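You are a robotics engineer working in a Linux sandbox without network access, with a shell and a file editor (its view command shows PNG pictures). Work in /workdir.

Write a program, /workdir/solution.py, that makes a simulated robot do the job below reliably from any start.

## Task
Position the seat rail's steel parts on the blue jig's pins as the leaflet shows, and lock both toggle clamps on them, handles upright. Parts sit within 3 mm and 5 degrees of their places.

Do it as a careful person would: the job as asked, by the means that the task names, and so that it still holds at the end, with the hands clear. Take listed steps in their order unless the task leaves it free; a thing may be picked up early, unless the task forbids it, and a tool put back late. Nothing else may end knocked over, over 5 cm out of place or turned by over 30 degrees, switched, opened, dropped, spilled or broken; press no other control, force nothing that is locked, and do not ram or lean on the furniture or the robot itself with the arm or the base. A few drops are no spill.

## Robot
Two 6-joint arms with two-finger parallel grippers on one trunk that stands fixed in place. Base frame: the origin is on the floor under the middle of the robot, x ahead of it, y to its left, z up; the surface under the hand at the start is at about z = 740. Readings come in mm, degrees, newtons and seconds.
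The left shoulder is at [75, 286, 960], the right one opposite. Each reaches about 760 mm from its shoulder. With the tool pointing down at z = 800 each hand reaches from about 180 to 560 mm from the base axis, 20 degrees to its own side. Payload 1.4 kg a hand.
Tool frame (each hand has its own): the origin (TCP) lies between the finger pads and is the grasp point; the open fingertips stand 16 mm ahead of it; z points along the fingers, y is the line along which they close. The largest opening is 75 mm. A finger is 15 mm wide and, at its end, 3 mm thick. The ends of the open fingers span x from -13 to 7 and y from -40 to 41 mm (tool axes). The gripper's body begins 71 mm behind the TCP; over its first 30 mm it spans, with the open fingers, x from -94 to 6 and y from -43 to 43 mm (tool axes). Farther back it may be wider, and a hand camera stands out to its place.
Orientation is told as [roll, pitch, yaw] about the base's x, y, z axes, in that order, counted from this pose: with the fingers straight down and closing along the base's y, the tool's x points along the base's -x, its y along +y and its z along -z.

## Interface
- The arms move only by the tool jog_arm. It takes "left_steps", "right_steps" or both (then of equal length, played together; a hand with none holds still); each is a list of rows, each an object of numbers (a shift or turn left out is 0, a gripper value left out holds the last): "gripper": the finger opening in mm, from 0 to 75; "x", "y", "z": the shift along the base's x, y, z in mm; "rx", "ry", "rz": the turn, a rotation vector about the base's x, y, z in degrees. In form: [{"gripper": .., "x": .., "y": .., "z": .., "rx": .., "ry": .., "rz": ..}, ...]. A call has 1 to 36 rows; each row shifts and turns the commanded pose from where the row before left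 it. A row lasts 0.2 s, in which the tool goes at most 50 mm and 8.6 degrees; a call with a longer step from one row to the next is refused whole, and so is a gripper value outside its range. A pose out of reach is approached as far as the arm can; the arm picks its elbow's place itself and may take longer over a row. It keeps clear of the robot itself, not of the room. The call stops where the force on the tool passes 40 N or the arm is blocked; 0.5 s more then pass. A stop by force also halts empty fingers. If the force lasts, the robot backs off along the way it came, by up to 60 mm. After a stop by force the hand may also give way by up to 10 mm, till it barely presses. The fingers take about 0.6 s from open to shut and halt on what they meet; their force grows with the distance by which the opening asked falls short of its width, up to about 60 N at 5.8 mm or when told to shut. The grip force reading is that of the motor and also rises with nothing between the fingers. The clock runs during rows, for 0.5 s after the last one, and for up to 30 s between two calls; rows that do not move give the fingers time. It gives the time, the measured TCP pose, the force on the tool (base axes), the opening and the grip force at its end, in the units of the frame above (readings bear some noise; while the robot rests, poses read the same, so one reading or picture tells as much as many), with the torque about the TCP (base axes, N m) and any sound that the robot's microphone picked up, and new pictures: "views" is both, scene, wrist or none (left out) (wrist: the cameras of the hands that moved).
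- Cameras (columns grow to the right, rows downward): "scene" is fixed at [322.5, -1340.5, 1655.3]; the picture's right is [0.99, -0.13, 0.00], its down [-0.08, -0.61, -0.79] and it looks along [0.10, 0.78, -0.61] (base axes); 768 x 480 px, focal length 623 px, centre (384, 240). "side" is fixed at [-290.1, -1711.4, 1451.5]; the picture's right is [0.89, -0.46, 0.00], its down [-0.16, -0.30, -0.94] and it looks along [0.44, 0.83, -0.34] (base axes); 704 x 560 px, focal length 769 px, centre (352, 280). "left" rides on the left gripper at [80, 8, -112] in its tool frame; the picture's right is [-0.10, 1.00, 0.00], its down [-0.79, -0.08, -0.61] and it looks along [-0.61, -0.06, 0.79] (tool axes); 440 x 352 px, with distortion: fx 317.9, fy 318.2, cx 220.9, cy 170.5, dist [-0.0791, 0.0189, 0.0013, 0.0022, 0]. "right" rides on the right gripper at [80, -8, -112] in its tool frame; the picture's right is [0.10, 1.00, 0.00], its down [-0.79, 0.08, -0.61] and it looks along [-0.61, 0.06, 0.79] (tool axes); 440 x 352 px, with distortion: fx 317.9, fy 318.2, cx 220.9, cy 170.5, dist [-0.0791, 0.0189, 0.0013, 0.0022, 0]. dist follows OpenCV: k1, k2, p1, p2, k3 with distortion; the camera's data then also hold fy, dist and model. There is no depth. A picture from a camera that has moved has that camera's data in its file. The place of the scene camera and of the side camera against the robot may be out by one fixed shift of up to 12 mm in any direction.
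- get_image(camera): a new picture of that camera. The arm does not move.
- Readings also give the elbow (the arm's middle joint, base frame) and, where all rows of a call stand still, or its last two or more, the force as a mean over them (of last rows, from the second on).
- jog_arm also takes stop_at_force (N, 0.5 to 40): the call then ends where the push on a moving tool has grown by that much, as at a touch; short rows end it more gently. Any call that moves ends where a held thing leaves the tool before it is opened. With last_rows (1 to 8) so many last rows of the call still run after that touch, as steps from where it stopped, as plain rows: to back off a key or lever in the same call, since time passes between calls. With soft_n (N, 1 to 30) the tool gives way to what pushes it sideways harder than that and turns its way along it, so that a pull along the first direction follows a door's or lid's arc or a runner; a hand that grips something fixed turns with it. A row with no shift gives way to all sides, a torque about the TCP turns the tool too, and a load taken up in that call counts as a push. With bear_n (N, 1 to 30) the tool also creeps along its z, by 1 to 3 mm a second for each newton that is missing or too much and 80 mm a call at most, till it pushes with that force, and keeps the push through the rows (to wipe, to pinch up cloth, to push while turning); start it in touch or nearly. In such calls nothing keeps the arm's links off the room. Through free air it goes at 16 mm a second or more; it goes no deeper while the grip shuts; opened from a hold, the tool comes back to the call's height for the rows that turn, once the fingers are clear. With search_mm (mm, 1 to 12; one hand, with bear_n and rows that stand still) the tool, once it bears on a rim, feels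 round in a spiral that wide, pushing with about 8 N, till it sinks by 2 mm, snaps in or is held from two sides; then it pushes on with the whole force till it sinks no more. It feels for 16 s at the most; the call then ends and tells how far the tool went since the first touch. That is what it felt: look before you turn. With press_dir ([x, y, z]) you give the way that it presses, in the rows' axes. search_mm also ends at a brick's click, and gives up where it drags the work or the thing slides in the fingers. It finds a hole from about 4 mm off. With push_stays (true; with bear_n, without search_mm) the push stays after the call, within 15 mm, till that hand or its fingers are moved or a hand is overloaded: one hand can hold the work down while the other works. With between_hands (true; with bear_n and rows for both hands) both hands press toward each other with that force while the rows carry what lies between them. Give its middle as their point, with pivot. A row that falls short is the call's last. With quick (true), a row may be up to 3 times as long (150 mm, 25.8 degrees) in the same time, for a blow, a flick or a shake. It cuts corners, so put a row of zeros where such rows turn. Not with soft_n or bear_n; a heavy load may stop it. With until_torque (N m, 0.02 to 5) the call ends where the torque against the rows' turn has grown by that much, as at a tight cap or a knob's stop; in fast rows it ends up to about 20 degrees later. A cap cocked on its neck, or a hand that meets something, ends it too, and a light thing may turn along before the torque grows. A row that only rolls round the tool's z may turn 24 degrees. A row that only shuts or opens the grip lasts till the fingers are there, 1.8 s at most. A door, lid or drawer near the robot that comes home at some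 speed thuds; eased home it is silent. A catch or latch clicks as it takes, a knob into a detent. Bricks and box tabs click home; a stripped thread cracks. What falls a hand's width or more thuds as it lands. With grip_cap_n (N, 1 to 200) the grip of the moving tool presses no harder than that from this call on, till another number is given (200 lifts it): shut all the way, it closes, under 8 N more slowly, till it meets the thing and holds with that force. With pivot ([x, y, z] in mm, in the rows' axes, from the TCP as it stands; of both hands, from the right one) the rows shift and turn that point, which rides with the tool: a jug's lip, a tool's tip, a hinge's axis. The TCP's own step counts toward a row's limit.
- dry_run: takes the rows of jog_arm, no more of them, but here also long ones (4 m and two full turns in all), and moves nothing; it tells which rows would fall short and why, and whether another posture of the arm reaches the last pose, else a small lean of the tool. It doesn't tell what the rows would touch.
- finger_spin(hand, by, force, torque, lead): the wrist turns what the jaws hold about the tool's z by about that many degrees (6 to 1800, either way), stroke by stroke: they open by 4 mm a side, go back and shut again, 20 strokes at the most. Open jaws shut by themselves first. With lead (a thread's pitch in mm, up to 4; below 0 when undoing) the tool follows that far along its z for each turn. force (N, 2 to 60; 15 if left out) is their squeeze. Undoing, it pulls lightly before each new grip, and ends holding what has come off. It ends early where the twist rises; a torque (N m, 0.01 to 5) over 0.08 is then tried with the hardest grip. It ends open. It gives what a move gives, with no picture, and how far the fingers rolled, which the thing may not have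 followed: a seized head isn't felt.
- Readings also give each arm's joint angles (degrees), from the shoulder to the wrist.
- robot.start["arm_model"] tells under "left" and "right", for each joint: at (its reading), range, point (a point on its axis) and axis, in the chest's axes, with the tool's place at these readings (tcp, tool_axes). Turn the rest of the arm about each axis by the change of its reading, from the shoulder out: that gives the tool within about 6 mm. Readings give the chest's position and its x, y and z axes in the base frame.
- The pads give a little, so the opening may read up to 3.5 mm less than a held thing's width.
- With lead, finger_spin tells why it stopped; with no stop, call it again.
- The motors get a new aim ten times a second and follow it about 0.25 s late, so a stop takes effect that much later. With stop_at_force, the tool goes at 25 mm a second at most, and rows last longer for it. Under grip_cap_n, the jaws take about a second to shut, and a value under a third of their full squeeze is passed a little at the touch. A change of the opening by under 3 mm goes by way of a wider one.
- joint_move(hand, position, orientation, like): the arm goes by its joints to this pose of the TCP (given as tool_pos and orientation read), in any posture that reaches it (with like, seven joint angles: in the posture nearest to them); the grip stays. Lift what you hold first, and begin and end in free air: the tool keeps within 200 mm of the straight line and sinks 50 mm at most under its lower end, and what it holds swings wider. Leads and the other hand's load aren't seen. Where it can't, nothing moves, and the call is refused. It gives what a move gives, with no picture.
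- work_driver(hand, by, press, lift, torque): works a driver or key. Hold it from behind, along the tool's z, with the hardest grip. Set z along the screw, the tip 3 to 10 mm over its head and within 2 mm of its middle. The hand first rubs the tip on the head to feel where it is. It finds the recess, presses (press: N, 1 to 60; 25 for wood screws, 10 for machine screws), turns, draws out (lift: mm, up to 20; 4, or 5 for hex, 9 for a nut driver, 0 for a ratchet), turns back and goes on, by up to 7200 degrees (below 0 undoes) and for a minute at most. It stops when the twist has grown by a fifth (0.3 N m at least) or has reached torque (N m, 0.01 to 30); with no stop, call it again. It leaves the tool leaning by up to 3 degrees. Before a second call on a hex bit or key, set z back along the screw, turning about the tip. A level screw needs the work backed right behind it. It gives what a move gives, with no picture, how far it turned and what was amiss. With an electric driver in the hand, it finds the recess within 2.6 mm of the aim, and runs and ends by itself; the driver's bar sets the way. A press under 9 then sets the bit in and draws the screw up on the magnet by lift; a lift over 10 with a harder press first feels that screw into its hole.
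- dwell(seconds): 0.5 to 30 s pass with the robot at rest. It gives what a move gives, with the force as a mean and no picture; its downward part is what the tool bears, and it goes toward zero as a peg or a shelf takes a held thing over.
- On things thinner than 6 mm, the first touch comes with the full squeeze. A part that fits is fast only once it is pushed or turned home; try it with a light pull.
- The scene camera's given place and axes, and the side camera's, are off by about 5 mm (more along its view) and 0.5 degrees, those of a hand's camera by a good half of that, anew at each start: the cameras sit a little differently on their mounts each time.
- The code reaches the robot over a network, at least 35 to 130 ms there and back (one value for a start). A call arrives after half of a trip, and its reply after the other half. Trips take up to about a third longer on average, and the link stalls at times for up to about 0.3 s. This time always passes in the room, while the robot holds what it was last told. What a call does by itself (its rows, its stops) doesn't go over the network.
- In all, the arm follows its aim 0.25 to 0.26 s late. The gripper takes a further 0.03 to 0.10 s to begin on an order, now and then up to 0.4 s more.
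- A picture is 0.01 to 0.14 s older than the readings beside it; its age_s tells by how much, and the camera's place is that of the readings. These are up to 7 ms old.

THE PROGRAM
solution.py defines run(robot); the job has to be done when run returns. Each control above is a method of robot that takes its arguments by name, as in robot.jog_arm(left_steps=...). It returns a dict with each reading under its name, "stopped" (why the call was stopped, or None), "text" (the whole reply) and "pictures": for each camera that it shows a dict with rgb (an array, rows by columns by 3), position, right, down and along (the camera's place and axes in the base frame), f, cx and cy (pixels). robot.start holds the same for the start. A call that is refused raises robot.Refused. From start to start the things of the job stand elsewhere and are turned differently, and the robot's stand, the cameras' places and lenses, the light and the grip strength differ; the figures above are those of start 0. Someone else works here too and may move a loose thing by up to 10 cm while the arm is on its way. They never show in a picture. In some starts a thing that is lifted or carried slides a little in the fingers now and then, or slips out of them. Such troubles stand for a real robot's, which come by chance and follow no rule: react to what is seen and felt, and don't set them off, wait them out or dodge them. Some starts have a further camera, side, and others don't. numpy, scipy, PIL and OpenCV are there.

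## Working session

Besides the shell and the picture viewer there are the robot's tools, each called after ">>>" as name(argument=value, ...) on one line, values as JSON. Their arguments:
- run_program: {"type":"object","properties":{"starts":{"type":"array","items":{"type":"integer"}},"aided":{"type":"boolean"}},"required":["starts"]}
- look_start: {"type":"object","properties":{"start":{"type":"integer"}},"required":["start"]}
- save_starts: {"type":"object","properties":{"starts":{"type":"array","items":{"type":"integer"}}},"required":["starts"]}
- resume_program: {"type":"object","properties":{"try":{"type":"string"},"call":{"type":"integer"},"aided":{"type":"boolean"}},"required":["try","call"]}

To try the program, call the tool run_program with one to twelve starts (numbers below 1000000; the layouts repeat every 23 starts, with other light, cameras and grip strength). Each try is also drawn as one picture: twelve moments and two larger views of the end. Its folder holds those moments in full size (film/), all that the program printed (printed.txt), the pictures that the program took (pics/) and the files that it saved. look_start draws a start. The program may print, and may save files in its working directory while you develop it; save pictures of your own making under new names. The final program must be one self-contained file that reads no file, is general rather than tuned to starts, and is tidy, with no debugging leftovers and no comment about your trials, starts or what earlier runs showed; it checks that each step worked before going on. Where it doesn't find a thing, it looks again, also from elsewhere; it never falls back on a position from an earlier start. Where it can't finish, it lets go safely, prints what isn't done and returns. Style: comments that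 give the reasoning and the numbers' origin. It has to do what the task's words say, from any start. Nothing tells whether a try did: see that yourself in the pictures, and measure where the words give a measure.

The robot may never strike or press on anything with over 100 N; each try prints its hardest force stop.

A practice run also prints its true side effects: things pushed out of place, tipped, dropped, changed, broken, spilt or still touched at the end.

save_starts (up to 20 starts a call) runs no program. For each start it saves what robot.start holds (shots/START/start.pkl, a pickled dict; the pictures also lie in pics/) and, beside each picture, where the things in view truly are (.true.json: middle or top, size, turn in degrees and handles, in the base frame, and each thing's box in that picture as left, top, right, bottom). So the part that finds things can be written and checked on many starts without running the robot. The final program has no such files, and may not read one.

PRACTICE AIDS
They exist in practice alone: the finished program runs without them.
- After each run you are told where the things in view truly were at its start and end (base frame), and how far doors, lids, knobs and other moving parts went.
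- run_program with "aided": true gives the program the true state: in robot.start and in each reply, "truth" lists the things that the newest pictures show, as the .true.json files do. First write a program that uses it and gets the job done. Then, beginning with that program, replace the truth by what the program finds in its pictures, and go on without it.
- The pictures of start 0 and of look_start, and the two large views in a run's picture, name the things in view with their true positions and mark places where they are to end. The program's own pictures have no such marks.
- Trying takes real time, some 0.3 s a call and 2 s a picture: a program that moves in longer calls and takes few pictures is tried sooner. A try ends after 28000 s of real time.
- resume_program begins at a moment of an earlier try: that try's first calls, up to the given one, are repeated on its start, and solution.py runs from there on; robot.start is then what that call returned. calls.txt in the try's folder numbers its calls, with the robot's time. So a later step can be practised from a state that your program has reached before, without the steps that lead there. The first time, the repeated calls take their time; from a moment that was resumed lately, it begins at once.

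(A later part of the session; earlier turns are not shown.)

>>> run_program(starts=[0,2,4,6,8,10,12,14], aided=true)

```text
start 0: the program ran to its end; ended at 430 s after 169 calls; force stops 0; side effects: rail seat is still touched; picture: runs/042_start0/film.png
truly, at the start (base frame, mm): deep rail channel middle [574.0, 275.0, 753.0], turned -179.0 degrees; shallow closing panel middle [405.0, -606.0, 748.0], turned -94.0 degrees; dark bulkhead middle [405.0, -232.0, 751.0], turned 85.0 degrees; weld nut middle [371.0, -301.0, 745.0], turned 10.0 degrees; seat bracket middle [403.0, 106.0, 759.0], turned -98.0 degrees; dark bulkhead middle [394.0, -47.0, 751.0], turned -98.0 degrees; weld nut middle [347.0, -174.0, 745.0], turned 47.0 degrees; seat bracket middle [546.0, -476.0, 759.0], turned -147.0 degrees; belt bracket middle [393.0, -375.0, 757.0], turned -152.0 degrees; yellow toggle clamp arm middle [532.0, -359.0, 891.0], turned to 88.0 degrees (shut -3.0, open 91.0); red toggle clamp arm middle [532.0, -40.0, 891.0], turned to 88.0 degrees (shut -3.0, open 91.0); red toggle clamp middle [532.0, 24.0, 851.0], turned to 88.0 degrees (shut 0.0, open 88.0); yellow toggle clamp middle [532.0, -423.0, 851.0], turned to 88.0 degrees (shut 0.0, open 88.0)
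truly, at the end (base frame, mm): deep rail channel middle [574.0, 275.0, 753.0], turned -179.0 degrees; shallow closing panel middle [446.0, -539.0, 748.0], turned -91.0 degrees; dark bulkhead middle [401.0, -192.0, 741.0], turned 96.0 degrees; weld nut middle [483.0, -245.0, 757.0], turned 90.0 degrees; seat bracket middle [80.0, 91.0, 159.0], turned 23.0 degrees; dark bulkhead middle [460.0, -88.0, 760.0], turned -90.0 degrees; weld nut middle [433.0, -219.0, 746.0], turned -76.0 degrees; seat bracket middle [546.0, -476.0, 759.0], turned -147.0 degrees; belt bracket middle [437.0, -285.0, 757.0], turned 176.0 degrees; yellow toggle clamp middle [532.0, -423.0, 851.0], turned to 88.0 degrees (shut 0.0, open 88.0); yellow toggle clamp arm middle [532.0, -359.0, 891.0], turned to 88.0 degrees (shut -3.0, open 91.0)
truly, parts that move: yellow toggle clamp arm turns from -3 (shut) to 91 (open) degrees: 88 at the start, 88 to 88 on the way, 88 at the end; red toggle clamp arm turns from -3 (shut) to 91 (open) degrees: 88 at the start, 88 to 88 on the way, 88 at the end; red toggle clamp turns from 0 (shut) to 88 (open) degrees: 88 at the start, 88 to 88 on the way, 88 at the end; yellow toggle clamp turns from 0 (shut) to 88 (open) degrees: 88 at the start, 88 to 88 on the way, 88 at the end
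DEV STOP
END 430.1

start 2: the program ran to its end; ended at 475 s after 170 calls; force stops 0; side effects: none; picture: runs/042_start2/film.png
truly, at the start (base frame, mm): deep rail channel middle [291.0, 80.0, 753.0], turned 88.0 degrees; shallow closing panel middle [349.0, -655.0, 748.0], turned 72.0 degrees; dark bulkhead middle [251.0, -299.0, 751.0], turned 103.0 degrees; weld nut middle [237.0, -179.0, 745.0], turned 101.0 degrees; seat bracket middle [590.0, 73.0, 759.0], turned 156.0 degrees; dark bulkhead middle [297.0, -145.0, 751.0], turned -110.0 degrees; weld nut middle [525.0, -211.0, 745.0], turned -125.0 degrees; seat bracket middle [525.0, -531.0, 759.0], turned -110.0 degrees; belt bracket middle [280.0, -416.0, 757.0], turned 150.0 degrees; yellow toggle clamp arm middle [432.0, -409.0, 891.0], turned to 88.0 degrees (shut -3.0, open 91.0); red toggle clamp arm middle [432.0, -91.0, 891.0], turned to 88.0 degrees (shut -3.0, open 91.0); red toggle clamp middle [432.0, -27.0, 851.0], turned to 88.0 degrees (shut 0.0, open 88.0); yellow toggle clamp middle [432.0, -473.0, 851.0], turned to 88.0 degrees (shut 0.0, open 88.0); leaflet middle [724.0, -230.0, 873.0], turned -84.0 degrees
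truly, at the end (base frame, mm): deep rail channel middle [291.0, 80.0, 753.0], turned 88.0 degrees; shallow closing panel middle [349.0, -655.0, 748.0], turned 72.0 degrees; dark bulkhead middle [383.0, -267.0, 763.0], turned 85.0 degrees; weld nut middle [345.0, -217.0, 745.0], turned 5.0 degrees; seat bracket middle [569.0, -115.0, 746.0], turned 29.0 degrees; dark bulkhead middle [304.0, -308.0, 758.0], turned 145.0 degrees; weld nut middle [532.0, -268.0, 749.0], turned 169.0 degrees; seat bracket middle [525.0, -471.0, 759.0], turned -73.0 degrees; belt bracket middle [336.0, -465.0, 757.0], turned -68.0 degrees; yellow toggle clamp arm middle [432.0, -409.0, 891.0], turned to 88.0 degrees (shut -3.0, open 91.0); yellow toggle clamp middle [432.0, -473.0, 851.0], turned to 88.0 degrees (shut 0.0, open 88.0); red toggle clamp arm middle [432.0, -91.0, 891.0], turned to 88.0 degrees (shut -3.0, open 91.0); red toggle clamp middle [432.0, -27.0, 851.0], turned to 88.0 degrees (shut 0.0, open 88.0); leaflet middle [724.0, -230.0, 873.0], turned -84.0 degrees
truly, parts that move: yellow toggle clamp arm turns from -3 (shut) to 91 (open) degrees: 88 at the start, 88 to 88 on the way, 88 at the end; red toggle clamp arm turns from -3 (shut) to 91 (open) degrees: 88 at the start, 88 to 88 on the way, 88 at the end; red toggle clamp turns from 0 (shut) to 88 (open) degrees: 88 at the start, 88 to 88 on the way, 88 at the end; yellow toggle clamp turns from 0 (shut) to 88 (open) degrees: 88 at the start, 88 to 88 on the way, 88 at the end
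DEV STOP
END 474.7

start 4: the program ran to its end; ended at 515 s after 191 calls; force stops 0; side effects: rail seat on the floor; picture: runs/042_start4/film.png
truly, at the start (base frame, mm): deep rail channel middle [414.0, 259.0, 753.0], turned 82.0 degrees; shallow closing panel middle [329.0, -451.0, 748.0], turned 119.0 degrees; dark bulkhead middle [364.0, -19.0, 751.0], turned 75.0 degrees; weld nut middle [302.0, 117.0, 745.0], turned 140.0 degrees; seat bracket middle [655.0, 41.0, 759.0], turned 155.0 degrees; dark bulkhead middle [291.0, -31.0, 751.0], turned 108.0 degrees; weld nut middle [573.0, -258.0, 745.0], turned 71.0 degrees; seat bracket middle [511.0, -487.0, 759.0], turned 146.0 degrees; belt bracket middle [345.0, -133.0, 757.0], turned 114.0 degrees; red toggle clamp arm middle [482.0, -40.0, 891.0], turned to 88.0 degrees (shut -3.0, open 91.0); red toggle clamp middle [482.0, 23.0, 851.0], turned to 88.0 degrees (shut 0.0, open 88.0); yellow toggle clamp arm middle [482.0, -359.0, 891.0], turned to 88.0 degrees (shut -3.0, open 91.0); yellow toggle clamp middle [482.0, -423.0, 851.0], turned to 88.0 degrees (shut 0.0, open 88.0)
truly, at the end (base frame, mm): deep rail channel middle [414.0, 259.0, 753.0], turned 82.0 degrees; shallow closing panel middle [329.0, -451.0, 748.0], turned 119.0 degrees; dark bulkhead middle [402.0, -56.0, 763.0], turned 60.0 degrees; weld nut middle [426.0, -80.0, 757.0], turned 79.0 degrees; seat bracket middle [-227.0, -442.0, 6.0], turned -87.0 degrees; dark bulkhead middle [362.0, -66.0, 751.0], turned 95.0 degrees; weld nut middle [521.0, -250.0, 757.0], turned 83.0 degrees; seat bracket middle [604.0, -326.0, 746.0], turned 100.0 degrees; belt bracket middle [411.0, -108.0, 765.0],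 turned 90.0 degrees; red toggle clamp arm middle [482.0, -40.0, 891.0], turned to 88.0 degrees (shut -3.0, open 91.0); red toggle clamp middle [482.0, 23.0, 851.0], turned to 88.0 degrees (shut 0.0, open 88.0); yellow toggle clamp arm middle [482.0, -359.0, 891.0], turned to 87.8 degrees (shut -3.0, open 91.0); yellow toggle clamp middle [482.0, -423.0, 851.0], turned to 87.8 degrees (shut 0.0, open 88.0); leaflet middle [745.0, -248.0, 873.0], turned -98.0 degrees
truly, parts that move: red toggle clamp arm turns from -3 (shut) to 91 (open) degrees: 88 at the start, 88 to 88 on the way, 88 at the end; red toggle clamp turns from 0 (shut) to 88 (open) degrees: 88 at the start, 88 to 88 on the way, 88 at the end; yellow toggle clamp arm turns from -3 (shut) to 91 (open) degrees: 88 at the start, 87.8 to 88 on the way, 87.8 at the end; yellow toggle clamp turns from 0 (shut) to 88 (open) degrees: 88 at the start, 87.8 to 88 on the way, 87.8 at the end
DEV STOP
END 515.3

start 6: the program ran to its end; ended at 453 s after 164 calls; force stops 0; side effects: none; picture: runs/042_start6/film.png
truly, at the start (base frame, mm): deep rail channel middle [399.0, 86.0, 753.0], turned -91.0 degrees; shallow closing panel middle [347.0, -444.0, 748.0], turned -89.0 degrees; dark bulkhead middle [362.0, -112.0, 751.0], turned -170.0 degrees; weld nut middle [306.0, 43.0, 745.0], turned -162.0 degrees; seat bracket middle [508.0, 185.0, 759.0], turned 102.0 degrees; dark bulkhead middle [316.0, -220.0, 751.0], turned 69.0 degrees; weld nut middle [279.0, -76.0, 745.0], turned -121.0 degrees; seat bracket middle [470.0, -423.0, 759.0], turned -105.0 degrees; belt bracket middle [561.0, -461.0, 757.0], turned 99.0 degrees; red toggle clamp arm middle [532.0, 10.0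, 891.0], turned to 88.0 degrees (shut -3.0, open 91.0); yellow toggle clamp arm middle [532.0, -309.0, 891.0], turned to 88.0 degrees (shut -3.0, open 91.0); red toggle clamp middle [532.0, 74.0, 851.0], turned to 88.0 degrees (shut 0.0, open 88.0); yellow toggle clamp middle [532.0, -373.0, 851.0], turned to 88.0 degrees (shut 0.0, open 88.0)
truly, at the end (base frame, mm): deep rail channel middle [399.0, 86.0, 753.0], turned -91.0 degrees; shallow closing panel middle [347.0, -444.0, 748.0], turned -89.0 degrees; dark bulkhead middle [416.0, -77.0, 741.0], turned -45.0 degrees; weld nut middle [335.0, 3.0, 745.0], turned 158.0 degrees; seat bracket middle [383.0, -112.0, 766.0], turned -123.0 degrees; dark bulkhead middle [341.0, -224.0, 741.0], turned -166.0 degrees; weld nut middle [349.0, -77.0, 745.0], turned -165.0 degrees; seat bracket middle [363.0, -147.0, 746.0], turned 53.0 degrees; belt bracket middle [637.0, -377.0, 757.0], turned 84.0 degrees; red toggle clamp arm middle [532.0, 10.0, 891.0], turned to 88.0 degrees (shut -3.0, open 91.0); red toggle clamp middle [532.0, 74.0, 851.0], turned to 88.0 degrees (shut 0.0, open 88.0); yellow toggle clamp arm middle [532.0, -309.0, 891.0], turned to 88.0 degrees (shut -3.0, open 91.0); leaflet middle [732.0, -36.0, 873.0], turned -78.0 degrees; yellow toggle clamp middle [532.0, -373.0, 851.0], turned to 88.0 degrees (shut 0.0, open 88.0)
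truly, parts that move: red toggle clamp arm turns from -3 (shut) to 91 (open) degrees: 88 at the start, 88 to 88 on the way, 88 at the end; yellow toggle clamp arm turns from -3 (shut) to 91 (open) degrees: 88 at the start, 88 to 88 on the way, 88 at the end; red toggle clamp turns from 0 (shut) to 88 (open) degrees: 88 at the start, 88 to 88 on the way, 88 at the end; yellow toggle clamp turns from 0 (shut) to 88 (open) degrees: 88 at the start, 88 to 88 on the way, 88 at the end
DEV STOP
END 452.8

start 8: the program ran to its end; ended at 555 s after 206 calls; force stops 0; side effects: none; picture: runs/042_start8/film.png
truly, at the start (base frame, mm): deep rail channel middle [404.0, 454.0, 753.0], turned -137.0 degrees; shallow closing panel middle [318.0, -213.0, 748.0], turned -66.0 degrees; dark bulkhead middle [320.0, 155.0, 751.0], turned -176.0 degrees; weld nut middle [378.0, 202.0, 745.0], turned -57.0 degrees; seat bracket middle [547.0, 294.0, 759.0], turned -83.0 degrees; dark bulkhead middle [604.0, -94.0, 751.0], turned -98.0 degrees; weld nut middle [328.0, 84.0, 745.0], turned 109.0 degrees; seat bracket middle [556.0, -380.0, 759.0], turned -53.0 degrees; belt bracket middle [566.0, -218.0, 757.0], turned -159.0 degrees; red toggle clamp arm middle [482.0, 210.0, 891.0], turned to 88.0 degrees (shut -3.0, open 91.0); red toggle clamp middle [482.0, 273.0, 851.0], turned to 88.0 degrees (shut 0.0, open 88.0); yellow toggle clamp middle [482.0, -173.0, 851.0], turned to 88.0 degrees (shut 0.0, open 88.0); yellow toggle clamp arm middle [482.0, -109.0, 891.0], turned to 88.0 degrees (shut -3.0, open 91.0)
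truly, at the end (base frame, mm): deep rail channel middle [350.0, 72.0, 771.0], turned 108.0 degrees; shallow closing panel middle [315.0, -144.0, 748.0], turned -94.0 degrees; dark bulkhead middle [382.0, 92.0, 741.0], turned 40.0 degrees; weld nut middle [387.0, 196.0, 745.0], turned -65.0 degrees; seat bracket middle [405.0, 31.0, 754.0], turned 91.0 degrees; dark bulkhead middle [580.0, -184.0, 751.0], turned -108.0 degrees; weld nut middle [350.0, 77.0, 745.0], turned 103.0 degrees; seat bracket middle [541.0, -305.0, 759.0], turned -49.0 degrees; belt bracket middle [510.0, -178.0, 760.0], turned 86.0 degrees; red toggle clamp arm middle [482.0, 209.0, 891.0], turned to 87.5 degrees (shut -3.0, open 91.0); yellow toggle clamp arm middle [482.0, -109.0, 891.0], turned to 88.0 degrees (shut -3.0, open 91.0); red toggle clamp middle [482.0, 273.0, 851.0], turned to 87.7 degrees (shut 0.0, open 88.0); yellow toggle clamp middle [482.0, -173.0, 851.0], turned to 88.0 degrees (shut 0.0, open 88.0); leaflet middle [725.0, 165.0, 873.0], turned -97.0 degrees
truly, parts that move: red toggle clamp arm turns from -3 (shut) to 91 (open) degrees: 88 at the start, 87.5 to 88 on the way, 87.5 at the end; red toggle clamp turns from 0 (shut) to 88 (open) degrees: 88 at the start, 87.7 to 88 on the way, 87.7 at the end; yellow toggle clamp turns from 0 (shut) to 88 (open) degrees: 88 at the start, 88 to 88 on the way, 88 at the end; yellow toggle clamp arm turns from -3 (shut) to 91 (open) degrees: 88 at the start, 88 to 88 on the way, 88 at the end
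DEV STOP
END 554.5

start 10: the program ran to its end; ended at 547 s after 209 calls; force stops 0; side effects: rail nut on the floor; picture: runs/042_start10/film.png
truly, at the start (base frame, mm): deep rail channel middle [358.0, 92.0, 753.0], turned 75.0 degrees; shallow closing panel middle [286.0, -630.0, 748.0], turned 85.0 degrees; dark bulkhead middle [274.0, -382.0, 751.0], turned -86.0 degrees; weld nut middle [203.0, -7.0, 745.0], turned -28.0 degrees; seat bracket middle [617.0, -13.0, 759.0], turned 42.0 degrees; dark bulkhead middle [284.0, -241.0, 751.0], turned 48.0 degrees; weld nut middle [201.0, -197.0, 745.0], turned -141.0 degrees; seat bracket middle [392.0, -548.0, 759.0], turned 116.0 degrees; belt bracket middle [268.0, -165.0, 757.0], turned -166.0 degrees; yellow toggle clamp arm middle [432.0, -409.0, 891.0], turned to 88.0 degrees (shut -3.0, open 91.0); yellow toggle clamp middle [432.0, -473.0, 851.0], turned to 88.0 degrees (shut 0.0, open 88.0); red toggle clamp arm middle [432.0, -90.0, 891.0], turned to 88.0 degrees (shut -3.0, open 91.0); red toggle clamp middle [432.0, -27.0, 851.0], turned to 88.0 degrees (shut 0.0, open 88.0)
truly, at the end (base frame, mm): deep rail channel middle [198.0, -53.0, 753.0], turned 94.0 degrees; shallow closing panel middle [326.0, -602.0, 748.0], turned 93.0 degrees; dark bulkhead middle [334.0, -336.0, 751.0], turned 92.0 degrees; seat bracket middle [629.0, -106.0, 759.0], turned -34.0 degrees; dark bulkhead middle [306.0, -247.0, 751.0], turned 58.0 degrees; seat bracket middle [375.0, -300.0, 777.0], turned 19.0 degrees; belt bracket middle [352.0, -150.0, 757.0], turned 172.0 degrees; yellow toggle clamp arm middle [432.0, -409.0, 891.0], turned to 88.0 degrees (shut -3.0, open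 91.0); yellow toggle clamp middle [432.0, -473.0, 851.0], turned to 88.0 degrees (shut 0.0, open 88.0); red toggle clamp arm middle [432.0, -90.0, 891.0], turned to 88.0 degrees (shut -3.0, open 91.0)
truly, parts that move: yellow toggle clamp arm turns from -3 (shut) to 91 (open) degrees: 88 at the start, 88 to 88 on the way, 88 at the end; yellow toggle clamp turns from 0 (shut) to 88 (open) degrees: 88 at the start, 88 to 88 on the way, 88 at the end; red toggle clamp arm turns from -3 (shut) to 91 (open) degrees: 88 at the start, 88 to 88 on the way, 88 at the end; red toggle clamp turns from 0 (shut) to 88 (open) degrees: 88 at the start, 88 to 88 on the way, 88 at the end
END 546.6

start 12: the program ran to its end; ended at 536 s after 201 calls; force stops 0; side effects: none; picture: runs/042_start12/film.png
truly, at the start (base frame, mm): deep rail channel middle [382.0, 136.0, 753.0], turned -88.0 degrees; shallow closing panel middle [334.0, -278.0, 748.0], turned -91.0 degrees; dark bulkhead middle [493.0, 156.0, 751.0], turned 123.0 degrees; weld nut middle [299.0, 1.0, 745.0], turned 116.0 degrees; seat bracket middle [517.0, 229.0, 759.0], turned 1.0 degrees; dark bulkhead middle [614.0, 175.0, 751.0], turned 31.0 degrees; weld nut middle [283.0, 125.0, 745.0], turned -115.0 degrees; seat bracket middle [491.0, -346.0, 759.0], turned -179.0 degrees; belt bracket middle [640.0, -368.0, 757.0], turned -2.0 degrees; yellow toggle clamp arm middle [532.0, -259.0, 891.0], turned to 88.0 degrees (shut -3.0, open 91.0); red toggle clamp middle [532.0, 124.0, 851.0], turned to 88.0 degrees (shut 0.0, open 88.0); red toggle clamp arm middle [532.0, 60.0, 891.0], turned to 88.0 degrees (shut -3.0, open 91.0); yellow toggle clamp middle [532.0, -323.0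, 851.0], turned to 88.0 degrees (shut 0.0, open 88.0)
truly, at the end (base frame, mm): deep rail channel middle [358.0, 124.0, 753.0], turned -58.0 degrees; shallow closing panel middle [378.0, -258.0, 748.0], turned -87.0 degrees; dark bulkhead middle [404.0, -95.0, 741.0], turned -45.0 degrees; weld nut middle [392.0, -30.0, 745.0], turned 85.0 degrees; seat bracket middle [476.0, 237.0, 759.0], turned 7.0 degrees; dark bulkhead middle [620.0, 168.0, 751.0], turned -7.0 degrees; weld nut middle [401.0, 52.0, 751.0], turned -86.0 degrees; seat bracket middle [453.0, -376.0, 759.0], turned -174.0 degrees; belt bracket middle [640.0, -368.0, 757.0], turned -2.0 degrees; red toggle clamp arm middle [532.0, 60.0, 891.0], turned to 88.0 degrees (shut -3.0, open 91.0); red toggle clamp middle [532.0, 124.0, 851.0], turned to 88.0 degrees (shut 0.0, open 88.0); yellow toggle clamp arm middle [532.0, -259.0, 891.0], turned to 88.0 degrees (shut -3.0, open 91.0); yellow toggle clamp middle [532.0, -323.0, 851.0], turned to 88.0 degrees (shut 0.0, open 88.0)
truly, parts that move: yellow toggle clamp arm turns from -3 (shut) to 91 (open) degrees: 88 at the start, 88 to 88 on the way, 88 at the end; red toggle clamp turns from 0 (shut) to 88 (open) degrees: 88 at the start, 88 to 88 on the way, 88 at the end; red toggle clamp arm turns from -3 (shut) to 91 (open) degrees: 88 at the start, 88 to 88 on the way, 88 at the end; yellow toggle clamp turns from 0 (shut) to 88 (open) degrees: 88 at the start, 88 to 88 on the way, 88 at the end
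END 535.6

start 14: the program ran to its end; ended at 430 s after 161 calls; force stops 0; side effects: none; picture: runs/042_start14/film.png
truly, at the start (base frame, mm): deep rail channel middle [312.0, 46.0, 753.0], turned 98.0 degrees; shallow closing panel middle [334.0, -542.0, 748.0], turned 78.0 degrees; dark bulkhead middle [297.0, -158.0, 751.0], turned 96.0 degrees; weld nut middle [331.0, -227.0, 745.0], turned -83.0 degrees; seat bracket middle [576.0, 29.0, 759.0], turned -39.0 degrees; dark bulkhead middle [364.0, -152.0, 751.0], turned 6.0 degrees; weld nut middle [490.0, 10.0, 745.0], turned 124.0 degrees; seat bracket middle [519.0, -636.0, 759.0], turned -93.0 degrees; belt bracket middle [346.0, -292.0, 757.0], turned -121.0 degrees; yellow toggle clamp arm middle [482.0, -409.0, 891.0], turned to 88.0 degrees (shut -3.0, open 91.0); red toggle clamp middle [482.0, -27.0, 851.0], turned to 88.0 degrees (shut 0.0, open 88.0); red toggle clamp arm middle [482.0, -91.0, 891.0], turned to 88.0 degrees (shut -3.0, open 91.0); yellow toggle clamp middle [482.0, -473.0, 851.0], turned to 88.0 degrees (shut 0.0, open 88.0)
truly, at the end (base frame, mm): deep rail channel middle [312.0, 46.0, 753.0], turned 98.0 degrees; shallow closing panel middle [334.0, -542.0, 748.0], turned 78.0 degrees; dark bulkhead middle [372.0, -104.0, 751.0], turned -39.0 degrees; weld nut middle [382.0, -312.0, 749.0], turned -108.0 degrees; seat bracket middle [527.0, 52.0, 759.0], turned -32.0 degrees; dark bulkhead middle [582.0, -147.0, 758.0], turned 114.0 degrees; weld nut middle [429.0, -148.0, 761.0], turned -38.0 degrees; seat bracket middle [574.0, -394.0, 759.0], turned -88.0 degrees; belt bracket middle [395.0, -314.0, 764.0], turned -81.0 degrees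; yellow toggle clamp arm middle [482.0, -409.0, 891.0], turned to 88.0 degrees (shut -3.0, open 91.0); yellow toggle clamp middle [482.0, -473.0, 851.0], turned to 88.0 degrees (shut 0.0, open 88.0); red toggle clamp arm middle [482.0, -91.0, 891.0], turned to 88.0 degrees (shut -3.0, open 91.0); red toggle clamp middle [482.0, -27.0, 851.0], turned to 88.0 degrees (shut 0.0, open 88.0); leaflet middle [773.0, -287.0, 873.0], turned -85.0 degrees
truly, parts that move: yellow toggle clamp arm turns from -3 (shut) to 91 (open) degrees: 88 at the start, 88 to 88 on the way, 88 at the end; red toggle clamp turns from 0 (shut) to 88 (open) degrees: 88 at the start, 88 to 88 on the way, 88 at the end; red toggle clamp arm turns from -3 (shut) to 91 (open) degrees: 88 at the start, 88 to 88 on the way, 88 at the end; yellow toggle clamp turns from 0 (shut) to 88 (open) degrees: 88 at the start, 88 to 88 on the way, 88 at the end
DEV STOP
END 429.6
```

```bash
cd /workdir; for r in runs/042_*; do echo $r; grep -E "INJECT|DROP [0-9]+ 2" $r/dev.txt | sed -E 's/ +/ /g; s/\[ /[/g; s/ [0-9]+s\]/]/; s/size \[[^]]*\]//; s/from \[[^]]*\]//' | paste -sd' ' | sed -E 's/\[[0-9]+\] INJECT drop/\n/g; s/DROP ([0-9]+) 2 [a-z ]* true/\1/g' | cut -c1-200; done
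```

```text
runs/042_start0

 belt bracket [438.8 -313.3 820.2] jig frame [-91. -116.6 79.8] [49] 43 [437.0, -285.0, 757.0] tilt 0  known True e[-2.1 2.4 0.3] 1d tilt0/0 
 bulkhead [459.8 -177.7 790.9] jig frame [-69.3 19. 50.6] [69] 63 [405.0, -194.0, 741.0] tilt 149  known False  
 seat bracket [467.7 -159.7 893.1] jig frame [-61.8 36.9 152.7] [89] 83 [546.0, -476.0, 759.0] tilt 0  known False  
 nut [461.6 -191.6 818.2] jig frame [-67.9 5. 77.7] [109] 103 [433.0, -219.0, 746.0] tilt 6  known True e[-2. 2.6 -1.2] -5d tilt0/6 
 nut [480.3 -242.4 862.4] jig frame [-49.6 -45.9 122. ] [129] 123 [483.0, -245.0, 757.0] tilt 0  known False  
 bulkhead [476.8 -92.5 853.9] jig frame [-52.5 104.1 113.5] [149] 143 [460.0, -88.0, 760.0] tilt 23  known False  
 panel [443.7 -535.3 889.7] jig frame [-87.6 -338.6 149.1]
runs/042_start10

 bulkhead [351.5 -359.9 839.3] jig frame [-80.1 -114.1 99.6] [59] 53 [334.0, -336.0, 751.0] tilt 0  known True e[-0.3 3.8 0.3] 0d tilt0/0 
 nut [239.6 -147.2 824.3] jig frame [-191.2 99. 84.1] [80] 74 [182.0, -116.0, 51.0] tilt 0  known False  
 bulkhead [303.8 -244.6 791.6] jig frame [-127.2 1.4 51.6] [100] 94 [306.0, -247.0, 751.0] tilt 0  known True e[-1.2 3.6 0.1] -0d tilt0/0 [124] 118 [629.0, -106.0, 759.0] tilt 0  known True e[-1.1 6.2
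 belt bracket [306.2 -167.1 811.9] jig frame [-124.7 78.8 71.8] [145] 139 [352.0, -150.0, 757.0] tilt 0  known True e[-2.2 4. 0.4] 1d tilt0/0 
 seat bracket [423.6 -299.5 919.3] jig frame [-8. -53.9 179.6] [166] 160 [375.0, -300.0, 777.0] tilt 90  known False  
 channel [393. -59.1 951.5] jig frame [-37.9 186.7 211.6] [187] 181 [198.0, -53.0, 753.0] tilt 0  known False  
 panel [320.7 -598.1 829.7] jig frame [-111.6 -352.3 89.9] [209] 203 [326.0, -602.0, 748.0] tilt 0  known True e[-0.2 4.4 0. ] -0d tilt0/0
runs/042_start12

 seat bracket [454. -361.9 772. ] jig frame [-77.2 -265.3 32. ] [53] 47 [453.0, -376.0, 759.0] tilt 0  known True e[-0.5 3.7 0.3] -0d tilt0/0 
 bulkhead [508.1 -26.6 859.3] jig frame [-23.9 70.2 119.3] [74] 68 [397.0, -123.0, 741.0] tilt 149  known False  
 nut [380.8 45.8 847.5] jig frame [-151.3 142.4 106.8] [95] 89 [387.0, 52.0, 751.0] tilt 90  known False  
 bulkhead [614.2 183.5 802.1] jig frame [82. 280.5 62.3] [118] 112 [620.0, 168.0, 751.0] tilt 0  known True e[-0.1 4. 0.1] 1d tilt0/0 
 seat bracket [519.9 233. 818.9] jig frame [-12.6 329.9 78.8] [138] 132 [476.0, 237.0, 759.0] tilt 0  known True e[-0.2 4.1 0.4] 1d tilt0/0 
 nut [390.9 -25.8 800.6] jig frame [-141. 70.9 60. ] [159] 153 [392.0, -30.0, 745.0] tilt 0  known True e[-0.4 3.2 -0.2] 1d tilt0/0 [180] 174 [378.0, -258.0, 748.0] tilt 0  known True e[-0.6 2.8 -0.3]
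 channel [357.3 128.3 772.4] jig frame [-174.7 225. 31.6] [201] 195 [358.0, 124.0, 753.0] tilt 0  known True e[0.4 2.8 -0.1] -0d tilt0/0
runs/042_start14

 bulkhead [499.8 -266.1 879.5] jig frame [25.3 -16.2 139.4] [42] 36 [582.0, -147.0, 758.0] tilt 90  known False  
 seat bracket [567.5 -392.6 846.3] jig frame [92.7 -143.1 106.3] [62] 56 [574.0, -394.0, 759.0] tilt 0  known True e[-7.9 0.7 0.5] -178d tilt0/0 
 bulkhead [435.2 -201. 862. ] jig frame [-39.1 48.8 121.7] [82] 76 [372.0, -104.0, 751.0] tilt 0  known True e[-8.3 0.2 0.2] 0d tilt0/0 
 nut [444.1 -265.8 831.5] jig frame [-30.3 -16.1 91.3] [102] 96 [375.0, -309.0, 750.0] tilt 44  known True e[-4. -0.5 -5.2] -9d tilt0/44 
 nut [367.4 -159.1 954. ] jig frame [-107. 90.8 213.7] [124] 118 [429.0, -148.0, 761.0] tilt 90  known False  
 seat bracket [484.5 69. 788.2] jig frame [11.2 318.4 48. ] [146] 140 [527.0, 52.0, 759.0] tilt 0  known True e[-8.9 -0.3 0.5] -0d tilt0/0 
 belt bracket [363.9 -294.5 800.5] jig frame [-110.6 -44.6 60.1]
runs/042_start2

 bulkhead [384.6 -261.8 863.3] jig frame [-53. -10.7 123.7] [54] 48 [384.0, -268.0, 763.0] tilt 0  known False  
 seat bracket [530.5 -76. 876.1] jig frame [92.6 175.2 136.8] [75] 69 [569.0, -115.0, 746.0] tilt 152  known False  
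 seat bracket [543.8 -450.3 812.3] jig frame [107. -199.2 73.1] [96] 90 [525.0, -471.0, 759.0] tilt 0  known True e[4. -1.3 0.4] 0d tilt0/0 
 nut [466.1 -275.6 832.9] jig frame [28.9 -24.5 93.4] [116] 110 [532.0, -268.0, 749.0] tilt 90  known False  
 nut [401.6 -189.4 951. ] jig frame [-36.2 61.5 211.2] [136] 130 [345.0, -217.0, 745.0] tilt 180  known True e[5.3 -0.5 -0.3] -1d tilt0/180 
 bulkhead [397.3 -251. 861. ] jig frame [-40.1 -0. 121.1] [156] 150 [383.0, -267.0, 763.0] tilt 0  known False  
 belt bracket [343.1 -370.5 845.1] jig frame [-94. -119.6 104.9]
runs/042_start4

 belt bracket [417.9 -136.6 848.3] jig frame [-72.8 67.3 108.1] [70] 64 [411.0, -108.0, 765.0] tilt 92  known False  
 seat bracket [503.1 -320.4 976.3] jig frame [12.1 -116.3 236.4] [92] 86 [604.0, -326.0, 746.0] tilt 152  known False  
 nut [434.1 -82.7 902.5] jig frame [-56.8 121.2 162.2] [112] 106 [426.0, -80.0, 757.0] tilt 0  known False  
 nut [529. -253.9 826.5] jig frame [38.6 -49.8 86.8] [132] 126 [521.0, -250.0, 757.0] tilt 0  known False  
 seat bracket [474.8 -143.7 878.1] jig frame [-16. 60.3 138. ] [156] 150 [604.0, -326.0, 746.0] tilt 152  known False  
 bulkhead [371.8 -55. 817.2] jig frame [-118.8 148.8 76.5] [177] 171 [365.0, -51.0, 753.0] tilt 2  known True e[8.4 -3.5 -1.6] 0d tilt0/2 
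 bulkhead [414.5 -73.4 844.4] jig frame [-76.2 130.4 104. ]
runs/042_start6

 nut [330.6 9.2 826.4] jig frame [-195.5 153.7 86.1] [49] 43 [335.0, 3.0, 745.0] tilt 0  known True e[-6.3 5.4 -0.2] -0d tilt0/0 
 belt bracket [606.9 -382.6 831.9] jig frame [79.4 -239.3 92.1] [69] 63 [637.0, -377.0, 757.0] tilt 0  known True e[-4.2 6.6 0. ] 1d tilt0/0 
 bulkhead [464.5 -106.5 818.7] jig frame [-61.8 37.3 78.6] [89] 83 [415.0, -79.0, 741.0] tilt 149  known False  
 nut [355. -71.5 800.7] jig frame [-171.1 72.7 60. ] [109] 103 [349.0, -77.0, 745.0] tilt 0  known True e[-5.8 5.1 -0.3] -0d tilt0/0 
 seat bracket [463.2 -316. 886.9] jig frame [-64.4 -172.4 146.2] [129] 123 [362.0, -147.0, 746.0] tilt 152  known False  
 bulkhead [366.8 -185.2 797.4] jig frame [-159.8 -41. 56.6] [149] 143 [341.0, -224.0, 741.0] tilt 149  known False  
 seat bracket [479.6 -58.9 859.8] jig frame [-46.9 84.7 119.8]
runs/042_start8

 belt bracket [549.5 -159.4 862.1] jig frame [-84.4 211. 122.1] [58] 52 [510.0, -178.0, 760.0] tilt 95  known False  
 nut [370.2 197.5 813.5] jig frame [96.1 -145.3 74. ] [83] 77 [387.0, 196.0, 745.0] tilt 0  known True e[-16. 2.2 -0.2] -1d tilt0/0 
 seat bracket [457. 14.9 905.5] jig frame [8.8 37.3 165.6] [103] 97 [450.0, 35.0, 764.0] tilt 148  known False  
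 bulkhead [378.8 138.5 811.4] jig frame [87.3 -86.4 71.6] [123] 117 [382.0, 91.0, 741.0] tilt 149  known False  
 bulkhead [565.3 -178.4 775.1] jig frame [-100.2 230. 35. ] [146] 140 [580.0, -184.0, 751.0] tilt 0  known True e[-16.9 0.8 0. ] -0d tilt0/0 
 nut [346. 83.9 791.6] jig frame [119.9 -31.7 51.7] [167] 161 [350.0, 77.0, 745.0] tilt 180  known True e[-17.3 1.4 -0.2] -1d tilt0/180 
 panel [306. -139.6 777.5] jig frame [159.3 191.9 36.8] [190] 184 [324.0, -142.0, 748.0] tilt 0  known True e[-17.2 2.3 -0.1] -0d tilt0/0 
 channel [446.6 90.5 983.4] jig frame [19.6 -38. 243.6]
```

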